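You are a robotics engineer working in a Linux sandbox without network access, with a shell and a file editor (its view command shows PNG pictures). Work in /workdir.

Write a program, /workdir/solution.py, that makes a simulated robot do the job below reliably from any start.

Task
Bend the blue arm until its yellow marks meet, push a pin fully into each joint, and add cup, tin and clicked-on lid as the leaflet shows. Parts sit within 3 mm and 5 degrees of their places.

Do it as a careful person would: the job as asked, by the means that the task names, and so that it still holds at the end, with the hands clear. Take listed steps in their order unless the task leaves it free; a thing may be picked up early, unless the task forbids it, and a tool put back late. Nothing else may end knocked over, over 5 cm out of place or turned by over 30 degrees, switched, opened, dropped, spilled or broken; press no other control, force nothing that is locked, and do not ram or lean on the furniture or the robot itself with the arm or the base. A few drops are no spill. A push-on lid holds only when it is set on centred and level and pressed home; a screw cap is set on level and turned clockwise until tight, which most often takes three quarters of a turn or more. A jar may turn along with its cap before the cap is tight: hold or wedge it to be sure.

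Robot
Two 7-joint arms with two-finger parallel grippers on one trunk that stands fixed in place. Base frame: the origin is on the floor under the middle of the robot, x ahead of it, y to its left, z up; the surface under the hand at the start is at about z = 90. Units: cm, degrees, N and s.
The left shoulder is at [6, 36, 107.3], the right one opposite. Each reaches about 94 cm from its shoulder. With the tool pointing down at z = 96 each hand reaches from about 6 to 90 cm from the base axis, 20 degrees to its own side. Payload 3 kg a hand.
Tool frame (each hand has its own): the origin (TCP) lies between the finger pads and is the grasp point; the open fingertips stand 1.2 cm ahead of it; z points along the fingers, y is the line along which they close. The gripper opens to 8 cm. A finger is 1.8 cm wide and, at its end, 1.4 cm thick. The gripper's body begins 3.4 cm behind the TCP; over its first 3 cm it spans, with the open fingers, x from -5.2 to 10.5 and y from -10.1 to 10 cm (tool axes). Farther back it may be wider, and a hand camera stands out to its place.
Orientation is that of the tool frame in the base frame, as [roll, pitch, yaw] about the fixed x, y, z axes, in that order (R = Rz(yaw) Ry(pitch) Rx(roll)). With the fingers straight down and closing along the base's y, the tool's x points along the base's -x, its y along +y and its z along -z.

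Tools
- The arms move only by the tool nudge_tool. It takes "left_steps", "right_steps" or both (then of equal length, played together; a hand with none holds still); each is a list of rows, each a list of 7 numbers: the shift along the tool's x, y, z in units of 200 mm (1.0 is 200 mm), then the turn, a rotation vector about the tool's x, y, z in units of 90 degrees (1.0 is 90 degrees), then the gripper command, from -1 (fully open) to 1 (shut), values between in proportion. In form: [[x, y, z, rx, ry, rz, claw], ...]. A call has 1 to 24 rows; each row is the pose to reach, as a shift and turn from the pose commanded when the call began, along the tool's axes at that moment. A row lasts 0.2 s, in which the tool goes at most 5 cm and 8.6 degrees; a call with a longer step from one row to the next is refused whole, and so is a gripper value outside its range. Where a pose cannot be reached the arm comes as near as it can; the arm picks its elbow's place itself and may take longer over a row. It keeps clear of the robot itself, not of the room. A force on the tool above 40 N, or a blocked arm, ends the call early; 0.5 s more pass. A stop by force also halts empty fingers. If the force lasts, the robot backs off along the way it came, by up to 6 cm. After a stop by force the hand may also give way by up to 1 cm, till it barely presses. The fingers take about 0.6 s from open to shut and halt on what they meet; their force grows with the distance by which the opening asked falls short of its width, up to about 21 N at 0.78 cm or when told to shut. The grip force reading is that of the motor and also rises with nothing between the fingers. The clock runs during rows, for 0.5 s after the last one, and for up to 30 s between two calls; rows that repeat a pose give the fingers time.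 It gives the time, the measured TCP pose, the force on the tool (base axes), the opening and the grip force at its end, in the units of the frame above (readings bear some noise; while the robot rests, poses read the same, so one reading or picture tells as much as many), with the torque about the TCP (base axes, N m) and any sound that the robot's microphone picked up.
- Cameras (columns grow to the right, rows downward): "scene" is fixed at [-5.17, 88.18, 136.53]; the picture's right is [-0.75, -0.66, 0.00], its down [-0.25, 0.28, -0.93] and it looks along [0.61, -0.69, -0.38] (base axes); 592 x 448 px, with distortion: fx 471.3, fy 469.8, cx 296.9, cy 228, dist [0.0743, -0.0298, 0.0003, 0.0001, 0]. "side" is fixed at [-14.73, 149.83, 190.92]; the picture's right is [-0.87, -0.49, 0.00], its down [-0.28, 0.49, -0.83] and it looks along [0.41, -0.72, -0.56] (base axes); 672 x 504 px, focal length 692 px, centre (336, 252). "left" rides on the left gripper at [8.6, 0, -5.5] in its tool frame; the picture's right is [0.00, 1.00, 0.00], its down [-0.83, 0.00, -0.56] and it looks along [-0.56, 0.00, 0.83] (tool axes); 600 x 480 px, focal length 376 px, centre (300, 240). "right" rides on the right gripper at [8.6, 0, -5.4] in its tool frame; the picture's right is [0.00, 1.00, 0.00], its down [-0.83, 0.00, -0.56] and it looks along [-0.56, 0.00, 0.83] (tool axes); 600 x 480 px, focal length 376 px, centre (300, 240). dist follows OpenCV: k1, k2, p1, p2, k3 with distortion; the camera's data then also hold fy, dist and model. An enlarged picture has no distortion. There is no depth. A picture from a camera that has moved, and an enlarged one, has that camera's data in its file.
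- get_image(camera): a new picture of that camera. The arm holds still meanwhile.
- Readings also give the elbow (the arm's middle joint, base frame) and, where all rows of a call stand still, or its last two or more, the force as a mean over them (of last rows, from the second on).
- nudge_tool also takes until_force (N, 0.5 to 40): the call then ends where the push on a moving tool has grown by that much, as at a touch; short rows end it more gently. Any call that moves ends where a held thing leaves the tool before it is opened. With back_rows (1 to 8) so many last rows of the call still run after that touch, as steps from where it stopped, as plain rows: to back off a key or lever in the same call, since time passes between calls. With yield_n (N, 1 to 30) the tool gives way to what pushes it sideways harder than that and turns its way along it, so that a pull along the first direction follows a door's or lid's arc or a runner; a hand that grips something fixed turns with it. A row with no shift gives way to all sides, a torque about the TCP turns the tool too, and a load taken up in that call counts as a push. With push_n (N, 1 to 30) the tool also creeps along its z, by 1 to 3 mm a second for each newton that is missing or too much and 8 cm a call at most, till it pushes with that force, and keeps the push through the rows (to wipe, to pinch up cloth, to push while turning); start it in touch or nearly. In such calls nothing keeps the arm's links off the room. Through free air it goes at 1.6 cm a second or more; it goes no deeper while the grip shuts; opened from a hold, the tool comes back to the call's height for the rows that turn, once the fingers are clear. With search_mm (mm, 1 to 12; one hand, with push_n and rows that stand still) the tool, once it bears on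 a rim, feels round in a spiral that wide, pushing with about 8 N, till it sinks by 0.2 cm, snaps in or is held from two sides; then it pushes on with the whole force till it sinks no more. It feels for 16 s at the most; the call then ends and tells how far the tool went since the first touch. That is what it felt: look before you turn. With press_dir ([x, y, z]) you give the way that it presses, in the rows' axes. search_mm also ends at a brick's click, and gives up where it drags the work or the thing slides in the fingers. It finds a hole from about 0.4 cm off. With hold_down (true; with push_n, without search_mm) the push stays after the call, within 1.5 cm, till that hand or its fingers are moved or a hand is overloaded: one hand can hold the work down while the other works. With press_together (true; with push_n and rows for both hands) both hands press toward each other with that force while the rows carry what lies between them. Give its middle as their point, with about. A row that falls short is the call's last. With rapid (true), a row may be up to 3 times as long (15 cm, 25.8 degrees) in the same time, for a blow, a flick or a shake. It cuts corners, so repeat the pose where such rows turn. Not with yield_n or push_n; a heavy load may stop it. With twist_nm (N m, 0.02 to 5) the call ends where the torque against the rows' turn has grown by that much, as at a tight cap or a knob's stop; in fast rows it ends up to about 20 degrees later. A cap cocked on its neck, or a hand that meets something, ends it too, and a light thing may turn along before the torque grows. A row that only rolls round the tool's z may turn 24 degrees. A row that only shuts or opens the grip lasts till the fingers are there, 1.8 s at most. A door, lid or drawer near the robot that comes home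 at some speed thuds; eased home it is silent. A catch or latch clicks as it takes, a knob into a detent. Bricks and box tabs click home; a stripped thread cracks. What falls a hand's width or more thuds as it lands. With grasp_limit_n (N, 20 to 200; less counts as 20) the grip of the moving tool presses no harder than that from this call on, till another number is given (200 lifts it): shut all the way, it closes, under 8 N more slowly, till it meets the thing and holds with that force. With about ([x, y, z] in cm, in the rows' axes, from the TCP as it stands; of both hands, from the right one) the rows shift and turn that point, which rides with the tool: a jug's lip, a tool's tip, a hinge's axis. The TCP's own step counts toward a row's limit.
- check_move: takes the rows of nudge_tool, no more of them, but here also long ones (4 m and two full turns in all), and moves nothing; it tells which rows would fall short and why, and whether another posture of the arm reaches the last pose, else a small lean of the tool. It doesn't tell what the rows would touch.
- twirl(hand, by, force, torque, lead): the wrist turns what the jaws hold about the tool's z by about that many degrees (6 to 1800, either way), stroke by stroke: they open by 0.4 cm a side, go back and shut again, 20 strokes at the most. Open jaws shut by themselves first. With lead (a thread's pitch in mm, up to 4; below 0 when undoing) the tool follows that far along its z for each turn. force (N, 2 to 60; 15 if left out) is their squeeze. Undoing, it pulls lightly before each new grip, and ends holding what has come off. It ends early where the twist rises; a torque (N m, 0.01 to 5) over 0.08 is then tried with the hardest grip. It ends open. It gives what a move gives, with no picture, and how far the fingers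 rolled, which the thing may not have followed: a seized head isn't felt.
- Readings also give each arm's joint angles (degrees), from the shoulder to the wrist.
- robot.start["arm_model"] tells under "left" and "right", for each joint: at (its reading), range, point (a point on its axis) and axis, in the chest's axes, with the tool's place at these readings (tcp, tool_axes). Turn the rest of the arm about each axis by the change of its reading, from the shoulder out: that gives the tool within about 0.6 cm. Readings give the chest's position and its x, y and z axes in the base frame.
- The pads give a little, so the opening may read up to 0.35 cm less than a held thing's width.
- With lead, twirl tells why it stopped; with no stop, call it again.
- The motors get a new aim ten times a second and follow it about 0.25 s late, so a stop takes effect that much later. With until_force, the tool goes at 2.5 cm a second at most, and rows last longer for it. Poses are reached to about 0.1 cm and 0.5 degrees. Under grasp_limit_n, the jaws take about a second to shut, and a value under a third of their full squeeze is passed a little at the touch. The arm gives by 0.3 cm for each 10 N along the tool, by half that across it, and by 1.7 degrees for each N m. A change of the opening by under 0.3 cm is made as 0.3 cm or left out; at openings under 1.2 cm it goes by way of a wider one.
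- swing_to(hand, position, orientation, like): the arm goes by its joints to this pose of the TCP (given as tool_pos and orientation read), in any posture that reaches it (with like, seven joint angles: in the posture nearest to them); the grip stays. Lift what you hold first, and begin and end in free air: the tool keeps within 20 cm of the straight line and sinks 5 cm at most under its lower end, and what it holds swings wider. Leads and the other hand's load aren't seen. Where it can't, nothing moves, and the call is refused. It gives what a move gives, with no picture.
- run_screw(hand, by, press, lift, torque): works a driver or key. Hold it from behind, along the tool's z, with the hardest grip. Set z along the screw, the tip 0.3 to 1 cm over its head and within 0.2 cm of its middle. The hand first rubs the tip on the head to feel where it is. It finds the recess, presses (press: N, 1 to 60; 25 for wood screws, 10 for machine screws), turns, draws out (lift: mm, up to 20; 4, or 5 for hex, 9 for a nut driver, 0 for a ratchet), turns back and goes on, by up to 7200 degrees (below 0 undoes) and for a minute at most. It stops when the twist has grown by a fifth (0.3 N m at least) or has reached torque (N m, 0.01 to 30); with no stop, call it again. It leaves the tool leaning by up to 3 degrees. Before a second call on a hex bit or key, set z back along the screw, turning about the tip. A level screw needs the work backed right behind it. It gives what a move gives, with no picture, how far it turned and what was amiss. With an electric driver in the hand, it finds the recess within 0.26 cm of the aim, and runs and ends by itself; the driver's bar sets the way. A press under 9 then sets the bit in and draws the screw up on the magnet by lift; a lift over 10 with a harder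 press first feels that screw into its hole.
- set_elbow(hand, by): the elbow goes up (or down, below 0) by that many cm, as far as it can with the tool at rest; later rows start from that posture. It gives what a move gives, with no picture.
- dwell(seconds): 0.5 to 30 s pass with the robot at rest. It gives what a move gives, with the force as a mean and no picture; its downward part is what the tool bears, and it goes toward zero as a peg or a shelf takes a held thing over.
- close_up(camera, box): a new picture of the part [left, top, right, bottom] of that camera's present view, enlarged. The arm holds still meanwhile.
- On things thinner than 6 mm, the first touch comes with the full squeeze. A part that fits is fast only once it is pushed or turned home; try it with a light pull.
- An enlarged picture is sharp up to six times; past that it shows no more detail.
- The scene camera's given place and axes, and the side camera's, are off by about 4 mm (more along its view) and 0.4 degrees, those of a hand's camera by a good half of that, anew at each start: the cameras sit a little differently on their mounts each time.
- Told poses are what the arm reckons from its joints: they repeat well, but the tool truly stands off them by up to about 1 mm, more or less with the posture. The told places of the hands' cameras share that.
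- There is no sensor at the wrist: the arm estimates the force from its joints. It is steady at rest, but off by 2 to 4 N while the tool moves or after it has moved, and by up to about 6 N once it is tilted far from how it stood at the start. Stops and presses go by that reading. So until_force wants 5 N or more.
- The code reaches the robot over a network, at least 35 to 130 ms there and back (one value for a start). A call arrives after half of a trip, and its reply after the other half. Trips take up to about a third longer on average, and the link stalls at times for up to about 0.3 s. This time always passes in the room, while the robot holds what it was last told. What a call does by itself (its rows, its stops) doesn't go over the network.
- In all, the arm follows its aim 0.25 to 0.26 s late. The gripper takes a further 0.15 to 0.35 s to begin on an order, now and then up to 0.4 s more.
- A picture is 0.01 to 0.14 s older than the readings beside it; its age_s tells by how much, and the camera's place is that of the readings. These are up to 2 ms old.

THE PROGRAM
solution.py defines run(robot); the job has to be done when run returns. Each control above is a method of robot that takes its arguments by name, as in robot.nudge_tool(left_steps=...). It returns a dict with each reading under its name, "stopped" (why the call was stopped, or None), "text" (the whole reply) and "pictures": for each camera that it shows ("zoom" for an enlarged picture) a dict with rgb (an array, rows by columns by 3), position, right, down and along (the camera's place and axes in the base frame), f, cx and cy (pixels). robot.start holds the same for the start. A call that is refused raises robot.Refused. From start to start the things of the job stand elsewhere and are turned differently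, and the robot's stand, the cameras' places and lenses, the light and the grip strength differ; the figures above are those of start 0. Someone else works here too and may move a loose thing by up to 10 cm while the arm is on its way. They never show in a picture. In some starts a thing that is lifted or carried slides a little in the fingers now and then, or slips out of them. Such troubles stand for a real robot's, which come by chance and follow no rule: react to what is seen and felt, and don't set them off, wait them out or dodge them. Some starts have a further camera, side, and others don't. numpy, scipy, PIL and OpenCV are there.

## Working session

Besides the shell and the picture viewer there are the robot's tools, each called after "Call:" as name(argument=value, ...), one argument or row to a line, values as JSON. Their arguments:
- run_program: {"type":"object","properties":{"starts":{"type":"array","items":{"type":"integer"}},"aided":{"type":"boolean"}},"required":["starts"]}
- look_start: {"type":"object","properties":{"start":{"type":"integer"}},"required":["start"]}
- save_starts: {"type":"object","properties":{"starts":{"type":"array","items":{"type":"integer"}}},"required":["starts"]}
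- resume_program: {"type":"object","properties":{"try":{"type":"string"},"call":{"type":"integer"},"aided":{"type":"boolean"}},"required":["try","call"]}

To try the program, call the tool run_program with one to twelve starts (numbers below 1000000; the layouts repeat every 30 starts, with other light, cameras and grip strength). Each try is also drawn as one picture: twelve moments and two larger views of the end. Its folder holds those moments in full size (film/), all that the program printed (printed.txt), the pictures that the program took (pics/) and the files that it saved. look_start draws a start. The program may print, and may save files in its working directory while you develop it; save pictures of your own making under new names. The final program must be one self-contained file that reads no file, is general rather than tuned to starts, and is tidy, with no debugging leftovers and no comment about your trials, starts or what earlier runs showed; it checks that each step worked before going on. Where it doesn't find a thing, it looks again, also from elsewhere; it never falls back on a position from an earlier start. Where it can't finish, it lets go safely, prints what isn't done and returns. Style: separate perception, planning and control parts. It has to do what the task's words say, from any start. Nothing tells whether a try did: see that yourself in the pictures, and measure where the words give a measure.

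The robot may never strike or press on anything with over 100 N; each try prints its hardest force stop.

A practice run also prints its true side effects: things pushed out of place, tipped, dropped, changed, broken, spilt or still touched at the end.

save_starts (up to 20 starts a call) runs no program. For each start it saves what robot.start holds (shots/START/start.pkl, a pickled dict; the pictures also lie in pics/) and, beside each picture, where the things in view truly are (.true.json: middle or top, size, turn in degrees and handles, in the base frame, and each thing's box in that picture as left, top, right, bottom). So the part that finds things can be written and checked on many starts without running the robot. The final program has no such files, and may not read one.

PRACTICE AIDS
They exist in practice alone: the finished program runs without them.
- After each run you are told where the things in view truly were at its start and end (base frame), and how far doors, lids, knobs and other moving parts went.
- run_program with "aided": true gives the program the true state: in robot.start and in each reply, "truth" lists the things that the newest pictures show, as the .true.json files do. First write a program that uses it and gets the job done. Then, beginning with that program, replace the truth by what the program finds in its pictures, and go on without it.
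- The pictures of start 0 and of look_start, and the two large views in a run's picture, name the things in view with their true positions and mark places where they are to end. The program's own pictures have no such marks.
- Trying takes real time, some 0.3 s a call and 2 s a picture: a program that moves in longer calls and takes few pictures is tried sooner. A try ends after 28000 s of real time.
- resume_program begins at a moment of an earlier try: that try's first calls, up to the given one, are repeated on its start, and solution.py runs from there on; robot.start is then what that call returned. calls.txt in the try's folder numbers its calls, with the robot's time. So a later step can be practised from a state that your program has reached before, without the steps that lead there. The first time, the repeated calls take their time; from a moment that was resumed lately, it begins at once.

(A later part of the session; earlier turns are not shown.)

View /tmp/m1.png

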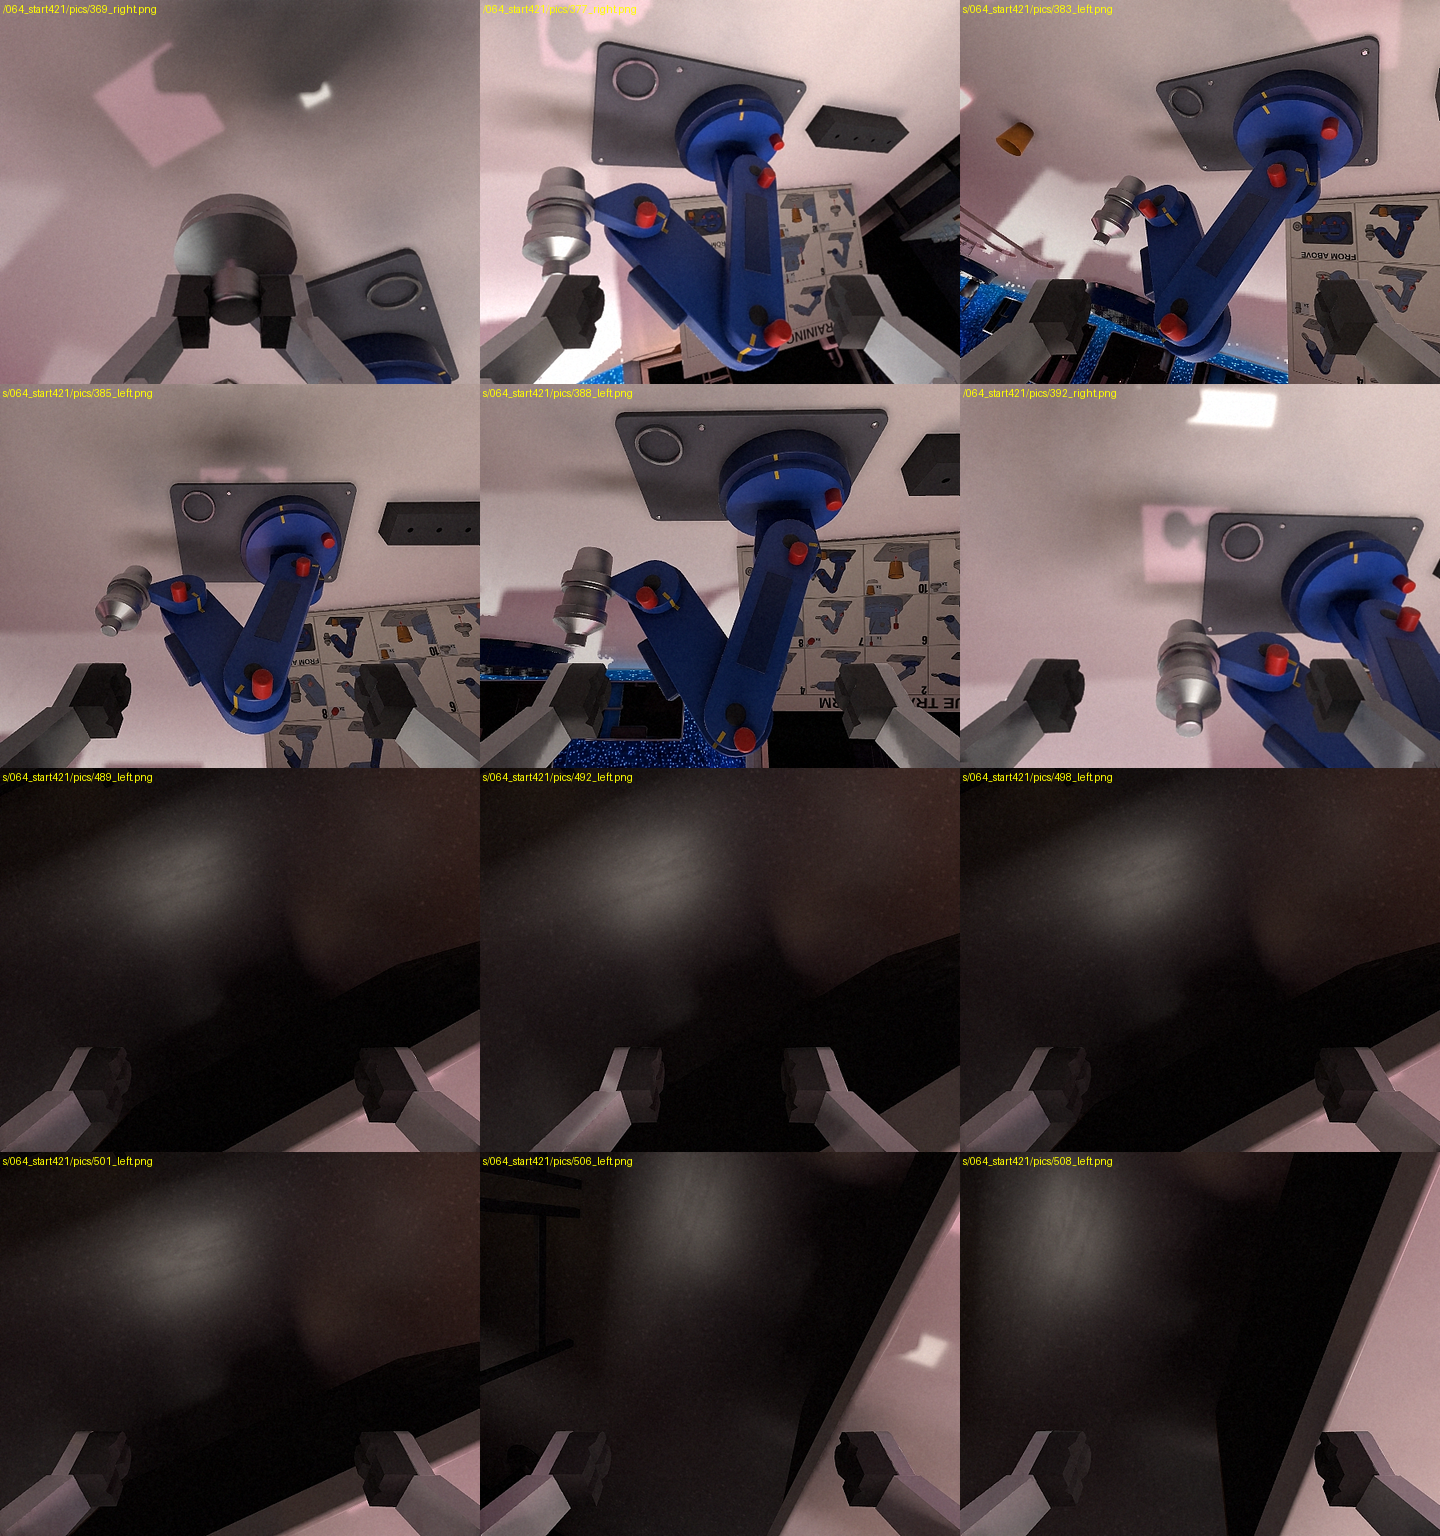

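```bash
cd /workdir; cat src/c_edges.py; cat dev/log.py; cat dev/env.py dev/util.py | head -80; grep -n "AREA_X\|AREA_Y\|^TABLE" src/*.py | head -20; sed -n 1,40p src/d_find.py
```

```text
# --------------------------------------------------------------------------
# Perception: pictures, and fitting shapes to the edges in them
# --------------------------------------------------------------------------


class View:
    """A picture of a hand's camera, with the tool's pose and the fingers' opening."""

    def __init__(self, picture, hand, tool, gap):
        self.hand, self.tool, self.gap = hand, tool, gap
        self.rgb = picture["rgb"].astype(np.float32)
        self.f = float(picture["f"])
        self.centre = vec(picture["cx"] - 0.5, picture["cy"] - 0.5)
        self.size = vec(self.rgb.shape[1], self.rgb.shape[0])
        told = np.column_stack([picture["right"], picture["down"], picture["along"]])
        self.told = Pose(picture["position"], Rotation.from_matrix(told).as_matrix())
        self.camera = self.told
        self.shows_arm = False

    def project(self, points, camera=None):
        camera = camera or self.camera
        local = (np.asarray(points) - camera.p) @ camera.R
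        return self.f * local[..., :2] / np.maximum(local[..., 2:], 0.1) + self.centre

    def rays(self, pixels):
        flat = (np.asarray(pixels, float) - self.centre) / self.f
        return np.concatenate([flat, np.ones(flat.shape[:-1] + (1,))], -1) @ self.camera.R.T

    def on_level(self, pixels, height):
        rays = self.rays(pixels)
        return self.camera.p + rays * (height - self.camera.p[2]) / np.minimum(rays[..., 2:], -1e-3)

    def inside(self, pixels, margin=2):
        return ((pixels > margin) & (pixels < self.size - 1 - margin)).all(-1)

    def sample(self, pixels, image=None):
        """The image at an array of pixels of shape (m, n, 2)."""
        grid = np.ascontiguousarray(pixels, np.float32)
        return cv2.remap(self.rgb if image is None else image, grid, None, cv2.INTER_LINEAR,
                         borderMode=cv2.BORDER_REPLICATE)

    def fingers(self):
        return [] if self.gap is None else [(solid, self.tool) for solid in finger_solids(self.gap, 0.15)]

    def mask(self, placed):
        """The pixels that the fingers and the placed solids cover."""
        covered = np.zeros(self.rgb.shape[:2], np.uint8)
        for item, pose in self.fingers() + list(placed):
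            corners = pose(item.corners)
            if ((corners - self.camera.p) @ self.camera.z).max() > 1:
                outline = cv2.convexHull(np.clip(self.project(corners), -3e4, 3e4).round().astype(np.int32))
                cv2.fillConvexPoly(covered, outline, 1)
        return cv2.dilate(covered, np.ones((3, 3))) > 0

    def at(self, image, points):
        """The image's values at an array of points of shape (m, n, 3); NaN outside the picture."""
        pixels = self.project(points)
        return np.where(self.inside(pixels, 0), self.sample(pixels, image), np.nan)

    def sees(self, points, others=()):
        """Which points lie in the picture and are hidden neither by fingers nor by the others."""
        rays = points - self.camera.p
        depth = first_hit(self.fingers() + list(others), self.camera.p, rays)[0]
        return self.inside(self.project(points)) & (depth > 1 - 0.2 / np.linalg.norm(rays, axis=1))

    def shows(self, thing, others, share):
        """Whether all of a thing lies in the picture, and that share of it in plain sight."""
        skin = thing.skin()
        return self.inside(self.project(skin)).all() and self.sees(skin, others).mean() > share


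def tinted(rgb, tint):
    return np.log(rgb + 8.0) @ np.asarray(tint, np.float32)


def first_hit(placed, eye, rays):
    """For each ray, how far along it the first of the placed solids is, and that one's number."""
    depth = np.full((len(placed) + 1, len(rays)), np.inf)
    for i, (item, pose) in enumerate(placed):
        if isinstance(item, Solid):
            depth[i] = item.hit((eye - pose.p) @ pose.R, rays @ pose.R)
    return depth.min(0), depth.argmin(0)


def corners_of(placed):
    return np.vstack([pose(item.corners) for item, pose in placed])


class Edges:
    """Points on the edges of placed shapes that a view should show, and where it does show them."""

    def __init__(self, view, placed, others=(), spacing=0.4):
        self.view = view
        eye = view.camera.p
        ends, share, pieces, owner, first = [], [], [], [], 0
        for i, (item, pose) in enumerate(placed):
            if item.tint is not None:
                pairs = item.edges((eye - pose.p) @ pose.R)
                length = np.linalg.norm(item.corners[pairs[:, 0]] - item.corners[pairs[:, 1]], axis=1)
                count = np.ceil(length / (spacing if isinstance(item, Solid) else spacing / 2)).astype(int)
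                ends.append(np.repeat(pairs, count, 0) + first)
                share += [(np.arange(c) + 0.5) / c for c in count]
                pieces.append(np.repeat(count, count))
                owner.append(np.full(count.sum(), i))
            first += len(item.corners)
        self.ends, self.owner = np.vstack(ends), np.concatenate(owner)
        self.share = np.concatenate(share + [np.zeros(0)])[:, None]
        corners = corners_of(placed)
        self.pixels = view.project(self.points(corners))
        along = view.project(corners[self.ends[:, 1]]) - view.project(corners[self.ends[:, 0]])
        self.lengths = np.linalg.norm(along, axis=1) / np.concatenate(pieces)
        normals = unit(np.column_stack([along[:, 1], -along[:, 0]]))
        middles = view.project(np.array([pose(item.middle) for item, pose in placed]))[self.owner]
        self.normals = normals * np.sign((normals * (self.pixels - middles)).sum(1))[:, None]
        self.tints = np.array([item.tint or METAL for item, _ in placed], np.float32)[self.owner]
        self.depth = (self.points(corners) - eye) @ view.camera.z
        self.keep(view.inside(self.pixels, 4) & (self.depth > 3))
        self.keep(view.sees(self.points(corners), list(placed) + list(others)))
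        beyond = view.rays(self.pixels + self.normals * (0.08 * view.f / self.depth)[:, None])
        blockers = list(placed) + view.fingers()
        depth, behind = first_hit(blockers, eye, beyond)
        kinds = [item.tint for item, _ in placed] + [None] * len(view.fingers())
        alike = np.array([isinstance(placed[o][0], Solid) and not placed[o][0].creases
                          and kinds[o] == kinds[b] for o, b in zip(self.owner, behind)], bool)
        self.keep(np.isinf(depth) | (~alike & (depth > self.depth - 0.5)))
        self.found = np.zeros(len(self.pixels), bool)
        self.seen = self.pixels

    def keep(self, chosen):
        for name in ("ends", "share", "owner", "pixels", "lengths", "normals", "tints", "depth"):
            setattr(self, name, getattr(self, name)[chosen])

    def points(self, corners):
        return corners[self.ends[:, 0]] * (1 - self.share) + corners[self.ends[:, 1]] * self.share

    def search(self, reach):
        """Look for each edge up to reach (cm) to either side of where it is expected."""
        if not len(self.pixels):
            return self
        view = self.view
        span = max(2.5, reach * view.f / np.median(self.depth))
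        step = max(0.5, span / 24)
        pad = max(3, round(2.0 * max(1.0, view.f / 800) / step))
        half = math.ceil(span / step) + pad
        offsets = np.arange(-half, half + 1) * step
        grid = self.pixels[:, None] + offsets[:, None] * self.normals[:, None]
        across = (self.normals @ vec((0, 1), (-1, 0)))[:, None]
        colours = sum(view.sample(grid + across * k) for k in (-1.5, -0.5, 0.5, 1.5)) / 4
        logs = np.log(colours + 8.0)
        sums = np.cumsum(np.pad(logs, ((0, 0), (1, 0), (0, 0))), 1)
        k = np.arange(pad, len(offsets) - pad)
        jump = ((sums[:, k] - sums[:, k - pad]) - (sums[:, k + 1 + pad] - sums[:, k + 1])) / pad
        bare = ~self.tints.any(1)
        strength = np.where(bare[:, None], 1.5 * np.abs(jump).mean(2), np.einsum("mkc,mc->mk", jump, self.tints))
        score = np.sqrt(np.maximum(strength, 0)) * np.exp(-0.5 * (offsets[k] / (1.2 * span)) ** 2)
        best = score.argmax(1)
        rows = np.arange(len(best))
        window = colours[rows[:, None], k[best][:, None] + np.arange(-pad, pad + 1)]
        change = window[:, 0] - window[:, -1]
        slope = np.maximum(-np.einsum("mkc,mc->mk", np.diff(window, axis=1), change), 0) ** 2
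        fine = (slope * (np.arange(-pad, pad) + 0.5)).sum(1) / np.maximum(slope.sum(1), 1e-9)
        self.found = (strength[rows, best] > 0.07) & (best > 0) & (best < len(k) - 1)
        self.seen = self.pixels + self.normals * (offsets[k[best]] + fine * step)[:, None]
        return self

    def misfit(self, corners, camera):
        """How far (cm) each edge point lies from the edge that was found for it."""
        off = ((self.view.project(self.points(corners), camera) - self.seen) * self.normals).sum(1)
        return off * self.depth / self.view.f


class Fit:
    """The result of fit_edges: values, their covariance, and the number, length and share of edges that agree."""

    def __init__(self, values, covariance, edges, agree):
        self.values, self.covariance, self.edges, self.agree = values, covariance, edges, agree
        self.count = int(sum(a.sum() for a in agree))
        self.length = sum(e.lengths[a].sum() for e, a in zip(edges, agree))
        self.quality = self.count / max(1, sum(len(a) for a in agree))

    @property
    def evenness(self):
        """The share of edges that agree among those of the direction that fares worst."""
        normals = np.vstack([edges.normals * np.sqrt(edges.lengths)[:, None] for edges in self.edges])
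        agreeing = normals[np.concatenate(self.agree)]
        return eigvalsh(agreeing.T @ agreeing, normals.T @ normals + 1e-6 * np.eye(2))[0]

    def by_group(self, sizes):
        """For consecutive groups of so many shapes: how many edge points show, and which share of them agrees."""
        group = np.repeat(np.arange(len(sizes)), sizes)[np.concatenate([edges.owner for edges in self.edges])]
        shown = np.bincount(group, minlength=len(sizes))
        return shown, np.bincount(group, np.concatenate(self.agree), len(sizes)) / np.maximum(shown, 1)


def fit_edges(views, shape, prior, covariance, reaches, camera=None, others=(), spacing=0.4, tolerance=0.06):
    """Move shape(values) until its edges lie on those in the views.

    camera(values, number) gives a view's camera where that is being estimated too.
    """
    values = np.array(prior, float)
    stiffness = np.linalg.inv(covariance)
    camera = camera or (lambda _, i: views[i].camera)

    def misfits(v):
        corners = corners_of(shape(v))
        return [e.misfit(corners, camera(v, i)) for i, e in enumerate(edges)]

    for reach in reaches:
        for i, view in enumerate(views):
            view.camera = camera(values, i)
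        edges = [Edges(view, shape(values), others, spacing).search(reach) for view in views]
        found = np.concatenate([e.found for e in edges])
        noise = np.concatenate([np.maximum(0.025, 0.4 * e.depth / e.view.f)
                                * math.sqrt(max(1.0, len(e.depth) / 30)) for e in edges])
        start = np.concatenate(misfits(values))
        slopes = np.column_stack([(np.concatenate(misfits(values + 1e-3 * d)) - start) / 1e-3
                                  for d in np.eye(len(values))])
        change = np.zeros(len(values))
        for scale in (1.0, 0.5, 0.3, 0.2, 0.2):
            off = start + slopes @ change
            weight = found / noise ** 2 / (1 + (off / max(0.04, scale * reach)) ** 2) ** 2
            normal = slopes.T @ (weight[:, None] * slopes) + stiffness
            change = -np.linalg.solve(normal, slopes.T @ (weight * start) + stiffness @ (values - prior))
        values = values + change
    for i, view in enumerate(views):
        view.camera = camera(values, i)
    agree = [e.found & (np.abs(off) < np.maximum(tolerance, 0.9 * e.depth / e.view.f))
             for e, off in zip(edges, misfits(values))]
    return Fit(values, np.linalg.inv(normal), edges, agree)


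def log(*items):
    def f(x):
        if isinstance(x, np.ndarray): return "[" + " ".join(f"{v:.2f}" if abs(x).max() < 130 and len(x) != 7 else f"{v:.0f}" for v in x) + "]"
        if isinstance(x, (float, np.floating)): return f"{x:.2f}"
        if isinstance(x, (list, tuple)): return "(" + " ".join(f(v) for v in x) + ")"
        return str(x)
    with open("log.txt", "a") as out: out.write(" ".join(f(x) for x in items) + "\n")


def truth(readings, thing, tool):
    best = None
    for t in readings.get("truth") or []:
        if t["name"].endswith(thing.kind):
            c = np.array(t["centre"], float)
            if np.linalg.norm(c - thing.middle) < 6:
                R = spin(Z * t["yaw"]) @ spin(X * t["tilt"])
                best = (tool.inverse()(c), t["yaw"], t["tilt"], "model mid", tool.inverse()(thing.pose(Z * {"pin": 1.8, "tin": 3.5, "lid": 1.7, "cup": 2.6}[thing.kind])))
    return best


def truth_arm(readings):
    T = {t["name"]: t.get("now") for t in readings.get("truth") or []}
    return [T.get("blue " + k, "-") for k in ("turret", "upper arm", "forearm", "wrist")] if T else ""


def dump(job, name):
    import pickle
    sc = job.scene
    pickle.dump(dict(arm=sc.arm, things=[(t.kind, t.pose.p, t.pose.R, t.slot, t.link, t.sure, t.fallen) for t in sc.things], furniture={k: (p.p, p.R) for k, (_, p) in sc.furniture.items()},
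                     joints={n: h.joints for n, h in job.mover.hands.items()}), open(name, "wb"))
from util import *
import pickle
for f in sorted(glob.glob('/workdir/src/*.py')): exec(compile(open(f).read(),f,'exec'))
def start(s): return pickle.load(open(f'/workdir/shots/{s}/start.pkl','rb'))
def chains(s):
    st=start(s);ch=Pose(st['chest position'],np.array(st['chest axes']).T)
    return {h:Chain(st['arm_model'][h],ch) for h in HANDS}
CAMR=np.column_stack([[0,1,0],unit([-0.8265,0,-0.5629]),unit([-0.5629,0,0.8265])])
def mkview(f,hand='right',gap=8):
    d=load(f);v=View(d,hand,None,gap);v.tool=v.told@Pose((8.6,0,-5.45),CAMR).inverse();v.name=f;return v
def draw(e,agree=None,k=1):
    im=np.clip(255*(e.view.rgb/255)**0.7,0,255).astype(np.uint8);im=cv2.resize(im,None,fx=k,fy=k,interpolation=cv2.INTER_CUBIC)
    for i,p in enumerate(e.pixels):
        c=(0,255,0) if agree is not None and agree[i] else (255,0,0)
        cv2.circle(im,tuple(int(round(a*16)) for a in (p+.5)*k-.5),12,c,-1,cv2.LINE_AA,4)
    return Image.fromarray(im)
def log(*a): pass
import json,numpy as np,cv2,glob,os,sys
from PIL import Image
sys.path.insert(0,'/workdir')
from mont import mont
def load(f):
    f=f[:-4] if f.endswith('.png') else f
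    d=json.load(open(f+'.json'))
    for k in ('position','right','down','along','dist'):
        if k in d: d[k]=np.array(d[k],float)
    d['rgb']=np.array(Image.open(f+'.png').convert('RGB'))
    return d
src/a_geometry.py:25:TABLE = 90.0
src/d_find.py:8:AREA_X, AREA_Y, CELL = (26.0, 95.0), (-88.0, 78.0), 0.5
src/d_find.py:12:    xs, ys = np.meshgrid(np.arange(*AREA_X, cell), np.arange(*AREA_Y, cell))
src/d_parts.py:43:    low, high = np.transpose([AREA_X, AREA_Y])
src/g_motion.py:239:        over_table = places[:, 0] - (-np.inf if step.load is None else AREA_X[0])
src/g_move_looks.py:8:UNKNOWN = [(box(45, 110, *AREA_Y, TABLE, TABLE + 31), Pose())]
src/h_ways.py:320:    return itertools.compress(zip(shifts, costs, room), free & (columns[:, 0, 0] > AREA_X[0] + 5))


# --------------------------------------------------------------------------
# Perception: finding the blue arm, the pin holder and the leaflet
# --------------------------------------------------------------------------

# The part of the table that is searched, and the size of a cell in its maps.
AREA_X, AREA_Y, CELL = (26.0, 95.0), (-88.0, 78.0), 0.5


def table_cells(height, cell=CELL):
    xs, ys = np.meshgrid(np.arange(*AREA_X, cell), np.arange(*AREA_Y, cell))
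    return np.dstack([xs, ys, np.full(xs.shape, height)])


def blueness(view):
    tint = tinted(view.rgb, BLUE)
    return np.clip((tint - np.median(tint) - 0.2) / 0.3, 0, 1)


def darkness(view):
    light = tinted(view.rgb, (0, 0, 1))
    return np.clip((np.percentile(light, 82) - light) / 0.8, 0, 1)


def hull(views, quality, height, hiders=()):
    """A map at some height of how much of a quality each cell has in the view that shows the least of it."""
    maps = [view.at(np.where(view.mask(hiders), np.nan, quality(view)).astype(np.float32), table_cells(height))
            for view in views]
    return np.nan_to_num(np.fmin.reduce(maps), nan=0.3)


def standing_out(field, outline, turn):
    """For each cell, by how much the field is higher within an outline placed there than just outside."""
    half = math.ceil((np.linalg.norm(outline, axis=1).max() + 2) / CELL)
    inner = np.zeros((2 * half + 1,) * 2, np.uint8)
    corners = outline @ spin(Z * turn)[:2, :2].T / CELL + half
    cv2.fillConvexPoly(inner, (16 * corners).round().astype(np.int32), 1, shift=4)
    outer = cv2.dilate(inner, np.ones((7, 7))) - inner
    inner -= cv2.erode(inner, np.ones((9, 9)))
```

```bash
cd /workdir; cat dev/s_lid.py dev/sl.sh | head -90; cat runs/064_start421/pics/489_left.json; ls runs | tail -40; nproc
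```

```text
def run(robot):
    job = Job(robot); w = job.worker
    w.survey(np.zeros(3))
    job.scene.things = [t for t in job.scene.things if t.kind == "cup"]
    for slot in SLOTS[:5]:
        t = Thing(slot.split()[-1], slot_goal(job.scene, slot).pose); job.scene.things.append(t); w.seat(t, slot)
    lid = Thing("lid", Pose((45, -35, 90))); job.scene.things.append(lid); job.scene.lose(lid, lid.pose)
    real, turns = job.deliver, [180, 90, -90]
    def deliver(goals):
        if not turns and goals and goals[0].slot: raise SystemExit
        if not turns or not goals or not goals[0].slot: return real(goals)
        az = turns.pop()
        axis = heading(az) * polar(18)[0] + Z * polar(18)[1]
        way = job.transfers.onward(w.carrier.name, w.held, w.hold, [Goal(frame_on(vec(x, y, z), axis), -Z, RISE) for x in (45, 60) for y in (-45, 42) for z in (94, 95.5, 97, 99)])
        log("TIPPING", az, way and way.goal.pose.p)
        if way is None: return deliver(goals)
        w.place(way); job.scene.lose(lid, settled("lid", lid.pose, job.scene)); job.attempts["lid"] = 0
    job.deliver = deliver
    with contextlib.suppress(SystemExit): job.run()
#!/bin/sh
# short log
for d in "$@"; do echo "== $d"; grep -v "^  from\|^   swing\|^   open\|^  rider\|^  look\|^  turned\|HEARD (heard: click\|^  held\|^  seen\|^  grip\|^  lid\|^survey" $d/log.txt | sed -E 's/\[(-?[0-9]+ ){6}-?[0-9]+\] //; s/^(  in [A-Za-z]+ [-0-9.]+).*/\1/; s/^(  pressed [A-Za-z]+ [-0-9.]+).*/\1/; s/^(bend . [a-z]+).*/\1/' | cut -c1-100 | paste -sd' ' | sed 's/ pick/\npick/g; s/ shove /\nshove /g; s/  */ /g'; done
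{"position": [79.47, 72.78, 111.23], "right": [0.8845, -0.4666, -0.0012], "down": [-0.4641, -0.8795, -0.105], "along": [0.0479, 0.0934, -0.9945], "f": 376.0, "cx": 300.0, "cy": 240.0, "age_s": 0.042}053_start96
053_start97
053_start98
054_start75
054_start77
055_start75
055_start93
056_start18
056_start19
056_start20
056_start21
056_start22
056_start23
058_start19
058_start23
059_start19
059_start23
060_start24
060_start25
060_start26
061_start27
061_start28
061_start29
062_start306
062_start314
062_start315
062_start317
062_start323
063_start400
063_start401
063_start402
063_start403
063_start404
063_start405
064_start420
064_start421
064_start422
064_start423
064_start424
064_start425
2
```

```bash
cd /workdir; cat dev/null1.py; echo ------; cat dev/sv17.py; echo ------; cat dev/sv18.py; ls runs/060_start24 runs/062_start306; cat runs/062_start306/log.txt 2>/dev/null | head -5; for d in runs/*/log.txt; do grep -l "slipped" $d; done | tail -20
```

```text
from env import *
C=chains(1)
pairs=[('left',[-74.4, -35.0, 82.4, 112.8, 76.4, 62.4, 101.2],[-87.7, -40.7, 100.4, 106.8, 85.2, 56.8, 99.2]),
('left',[-87.7, -40.7, 100.4, 106.8, 85.2, 56.8, 99.2],[-93.6, -34.3, 104.2, 104.5, 77.2, 75.0, 76.7]),
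('left',[-95.0, -31.5, 105.0, 106.5, 80.8, 76.0, 73.1],[-104.5, -24.0, 109.8, 113.7, 95.2, 85.6, 60.1]),
('left',[-104.3, -23.9, 109.7, 113.7, 95.2, 85.5, 60.1],[-108.2, -19.6, 102.7, 114.0, 86.7, 93.2, 59.8]),
('right',[55.2, 55.9, -98.2, 34.3, 69.3, 123.2, 100.9],[72.6, 68.6, -110.0, 65.6, 71.6, 115.9, 88.1]),
('right',[76.0, 67.4, -108.1, 74.5, 75.6, 112.5, 85.6],[82.6, 56.4, -92.5, 105.5, 108.6, 103.7, 71.7]),
('right',[75.3, 53.8, -81.8, 118.2, 112.6, 108.9, 53.8],[84.9, 65.4, -98.8, 109.7, 91.0, 102.6, 66.2]),
('left',[77.8, -44.7, -67.4, 138.3, -43.6, 69.7, -173.4],[88.7, -39.3, -88.5, 144.2, -53.9, 51.6, -169.2]),
('right',[126.3, 59.6, -133.0, 129.5, 84.7, 108.6, -97.9],[128.9, 62.9, -124.1, 132.4, 92.0, 102.1, -96.7]),
('left',[22.3, -10.8, 18.6, 116.4, -10.1, 66.7, 63.1],[19.7, -6.5, 32.1, 129.7, -49.6, 55.8, 106.3]),
('right',[18.2, -11.3, 2.7, 106.8, 3.6, 67.7, -10.0],[61.7, -21.4, -33.1, 153.7, 30.9, -14.0, -39.5]),
('right',[61.7, -21.4, -33.1, 153.7, 30.9, -14.0, -39.5],[45.0, -4.7, 12.0, 145.1, 71.1, -21.0, -50.8]),
('right',[45.0, -4.7, 12.0, 145.1, 71.1, -21.0, -50.8],[112.0, -17.2, -101.5, 137.4, -26.3, -13.6, 0.2]),
]
def elbow(c,q):
    R,p=c.frames(np.atleast_2d(q));return (p[:,3]+R[:,3]@c.points[3])[0]
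for h,a,b in pairs:
    c=C[h];a=vec(*a);b=vec(*b);q=a[None]
    for P in c.tool(a).line_to(c.tool(b),.5,1): q,ok=c.solve(P.p[None],P.R[None],q,4)
    print(h,'pinv-actual',(q[0]-b).round(0),'elbow start',elbow(c,a).round(0),'actual',elbow(c,b).round(0),'pinv',elbow(c,q[0]).round(0))
------
from env import *
import os
np.set_printoptions(linewidth=200,suppress=True,precision=1)
ds=sorted(glob.glob('/workdir/runs/056_*'))+sorted(glob.glob('/workdir/runs/036_*'))
for d in ds[int(sys.argv[1])::2]:
    fs=[f for f in sorted(os.listdir(d+'/pics')) if f.endswith(('left.png','right.png')) and not f.startswith('000')][:6]
    views=[mkview(d+'/pics/'+f,f[4:-4]) for f in fs]
    b=find_base(views)
    tr=Tracker();ok=tr.survey(views);sc=tr.scene
    print(d[-12:],b,ok,sc.arm[:4],{k:(p.p[:2]-sc.arm[:2],round(azimuth(p.R[:,0]))) for k,(_,p) in sc.furniture.items()},''.join(t.kind[0] for t in sc.things),flush=True)
------
from env import *
import os
np.set_printoptions(linewidth=200,suppress=True,precision=2)
def dk(p):
    def darkness(view):
        light = tinted(view.rgb, (0, 0, 1))
        return np.clip((np.percentile(light, p) - light) / 0.8, 0, 1)
    return darkness
def sc(views,darkness):
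    disc = standing_out(hull(views, blueness, TABLE + BASE_TOP - 0.5), circle(7.4), 0)
    plate = hull(views, darkness, TABLE + PLATE_TOP / 2)
    S={turn: 2 * disc + standing_out(plate, rectangle(*PLATE), turn) for turn in range(-180, 180, 3)}
    score, place, yaw = best_cell(S)
    M=np.max(list(S.values()),0);far=np.linalg.norm(table_cells(TABLE)-place,axis=2)>6
    o=max(S[t].max() for t in S if abs((t-yaw+180)%360-180)>30)
    return '%.2f next %.2f yaw %d (%.2f)'%(score,M[far].max(),yaw,o)
def holder(views,others,darkness,base):
    dark = hull(views, darkness, TABLE + 3, others)
    beside = np.linalg.norm(table_cells(TABLE) - base, axis=2) < 38
    S={turn: beside*standing_out(dark, HOLDER.corners[:4, :2], turn) for turn in range(0, 180, 3)}
    score, place, turn = best_cell(S)
    M=np.max(list(S.values()),0);far=np.linalg.norm(table_cells(TABLE)-place,axis=2)>10
    return 'holder %.2f next %.2f %s %d'%(score,M[far].max(),(place-base)[:2].round(),turn)
ds=sorted(glob.glob('/workdir/runs/056_*'))+sorted(glob.glob('/workdir/runs/03[3-6]_*'))+sorted(glob.glob('/workdir/runs/053_*'))
for d in ds[int(sys.argv[1])::2]:
    fs=[f for f in sorted(os.listdir(d+'/pics')) if f.endswith(('left.png','right.png')) and not f.startswith('000')][:6]
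    if len(fs)<6 or int(fs[0][:3])>15: continue
    views=[mkview(d+'/pics/'+f,f[4:-4]) for f in fs]
    b=find_base(views);arm=np.append(b,(30,30,-60,45))
    O=[p for p in blue_arm(arm) if isinstance(p[0],Solid)]
    print(d[-12:],*[f'| {sc(views,dk(p))} {holder(views,O,dk(p),b[:3])}' for p in (65,82)],flush=True)
runs/060_start24:
calls.txt
film
film.png
pics
printed.txt
solution.py

runs/062_start306:
calls.txt
film
film.png
pics
printed.txt
solution.py
runs/028_start0/log.txt
runs/028_start5/log.txt
runs/032_start37/log.txt
runs/039_start14/log.txt
runs/039_start42/log.txt
runs/039_start44/log.txt
runs/039_start46/log.txt
runs/053_start77/log.txt
runs/053_start90/log.txt
runs/053_start93/log.txt
runs/055_start93/log.txt
```

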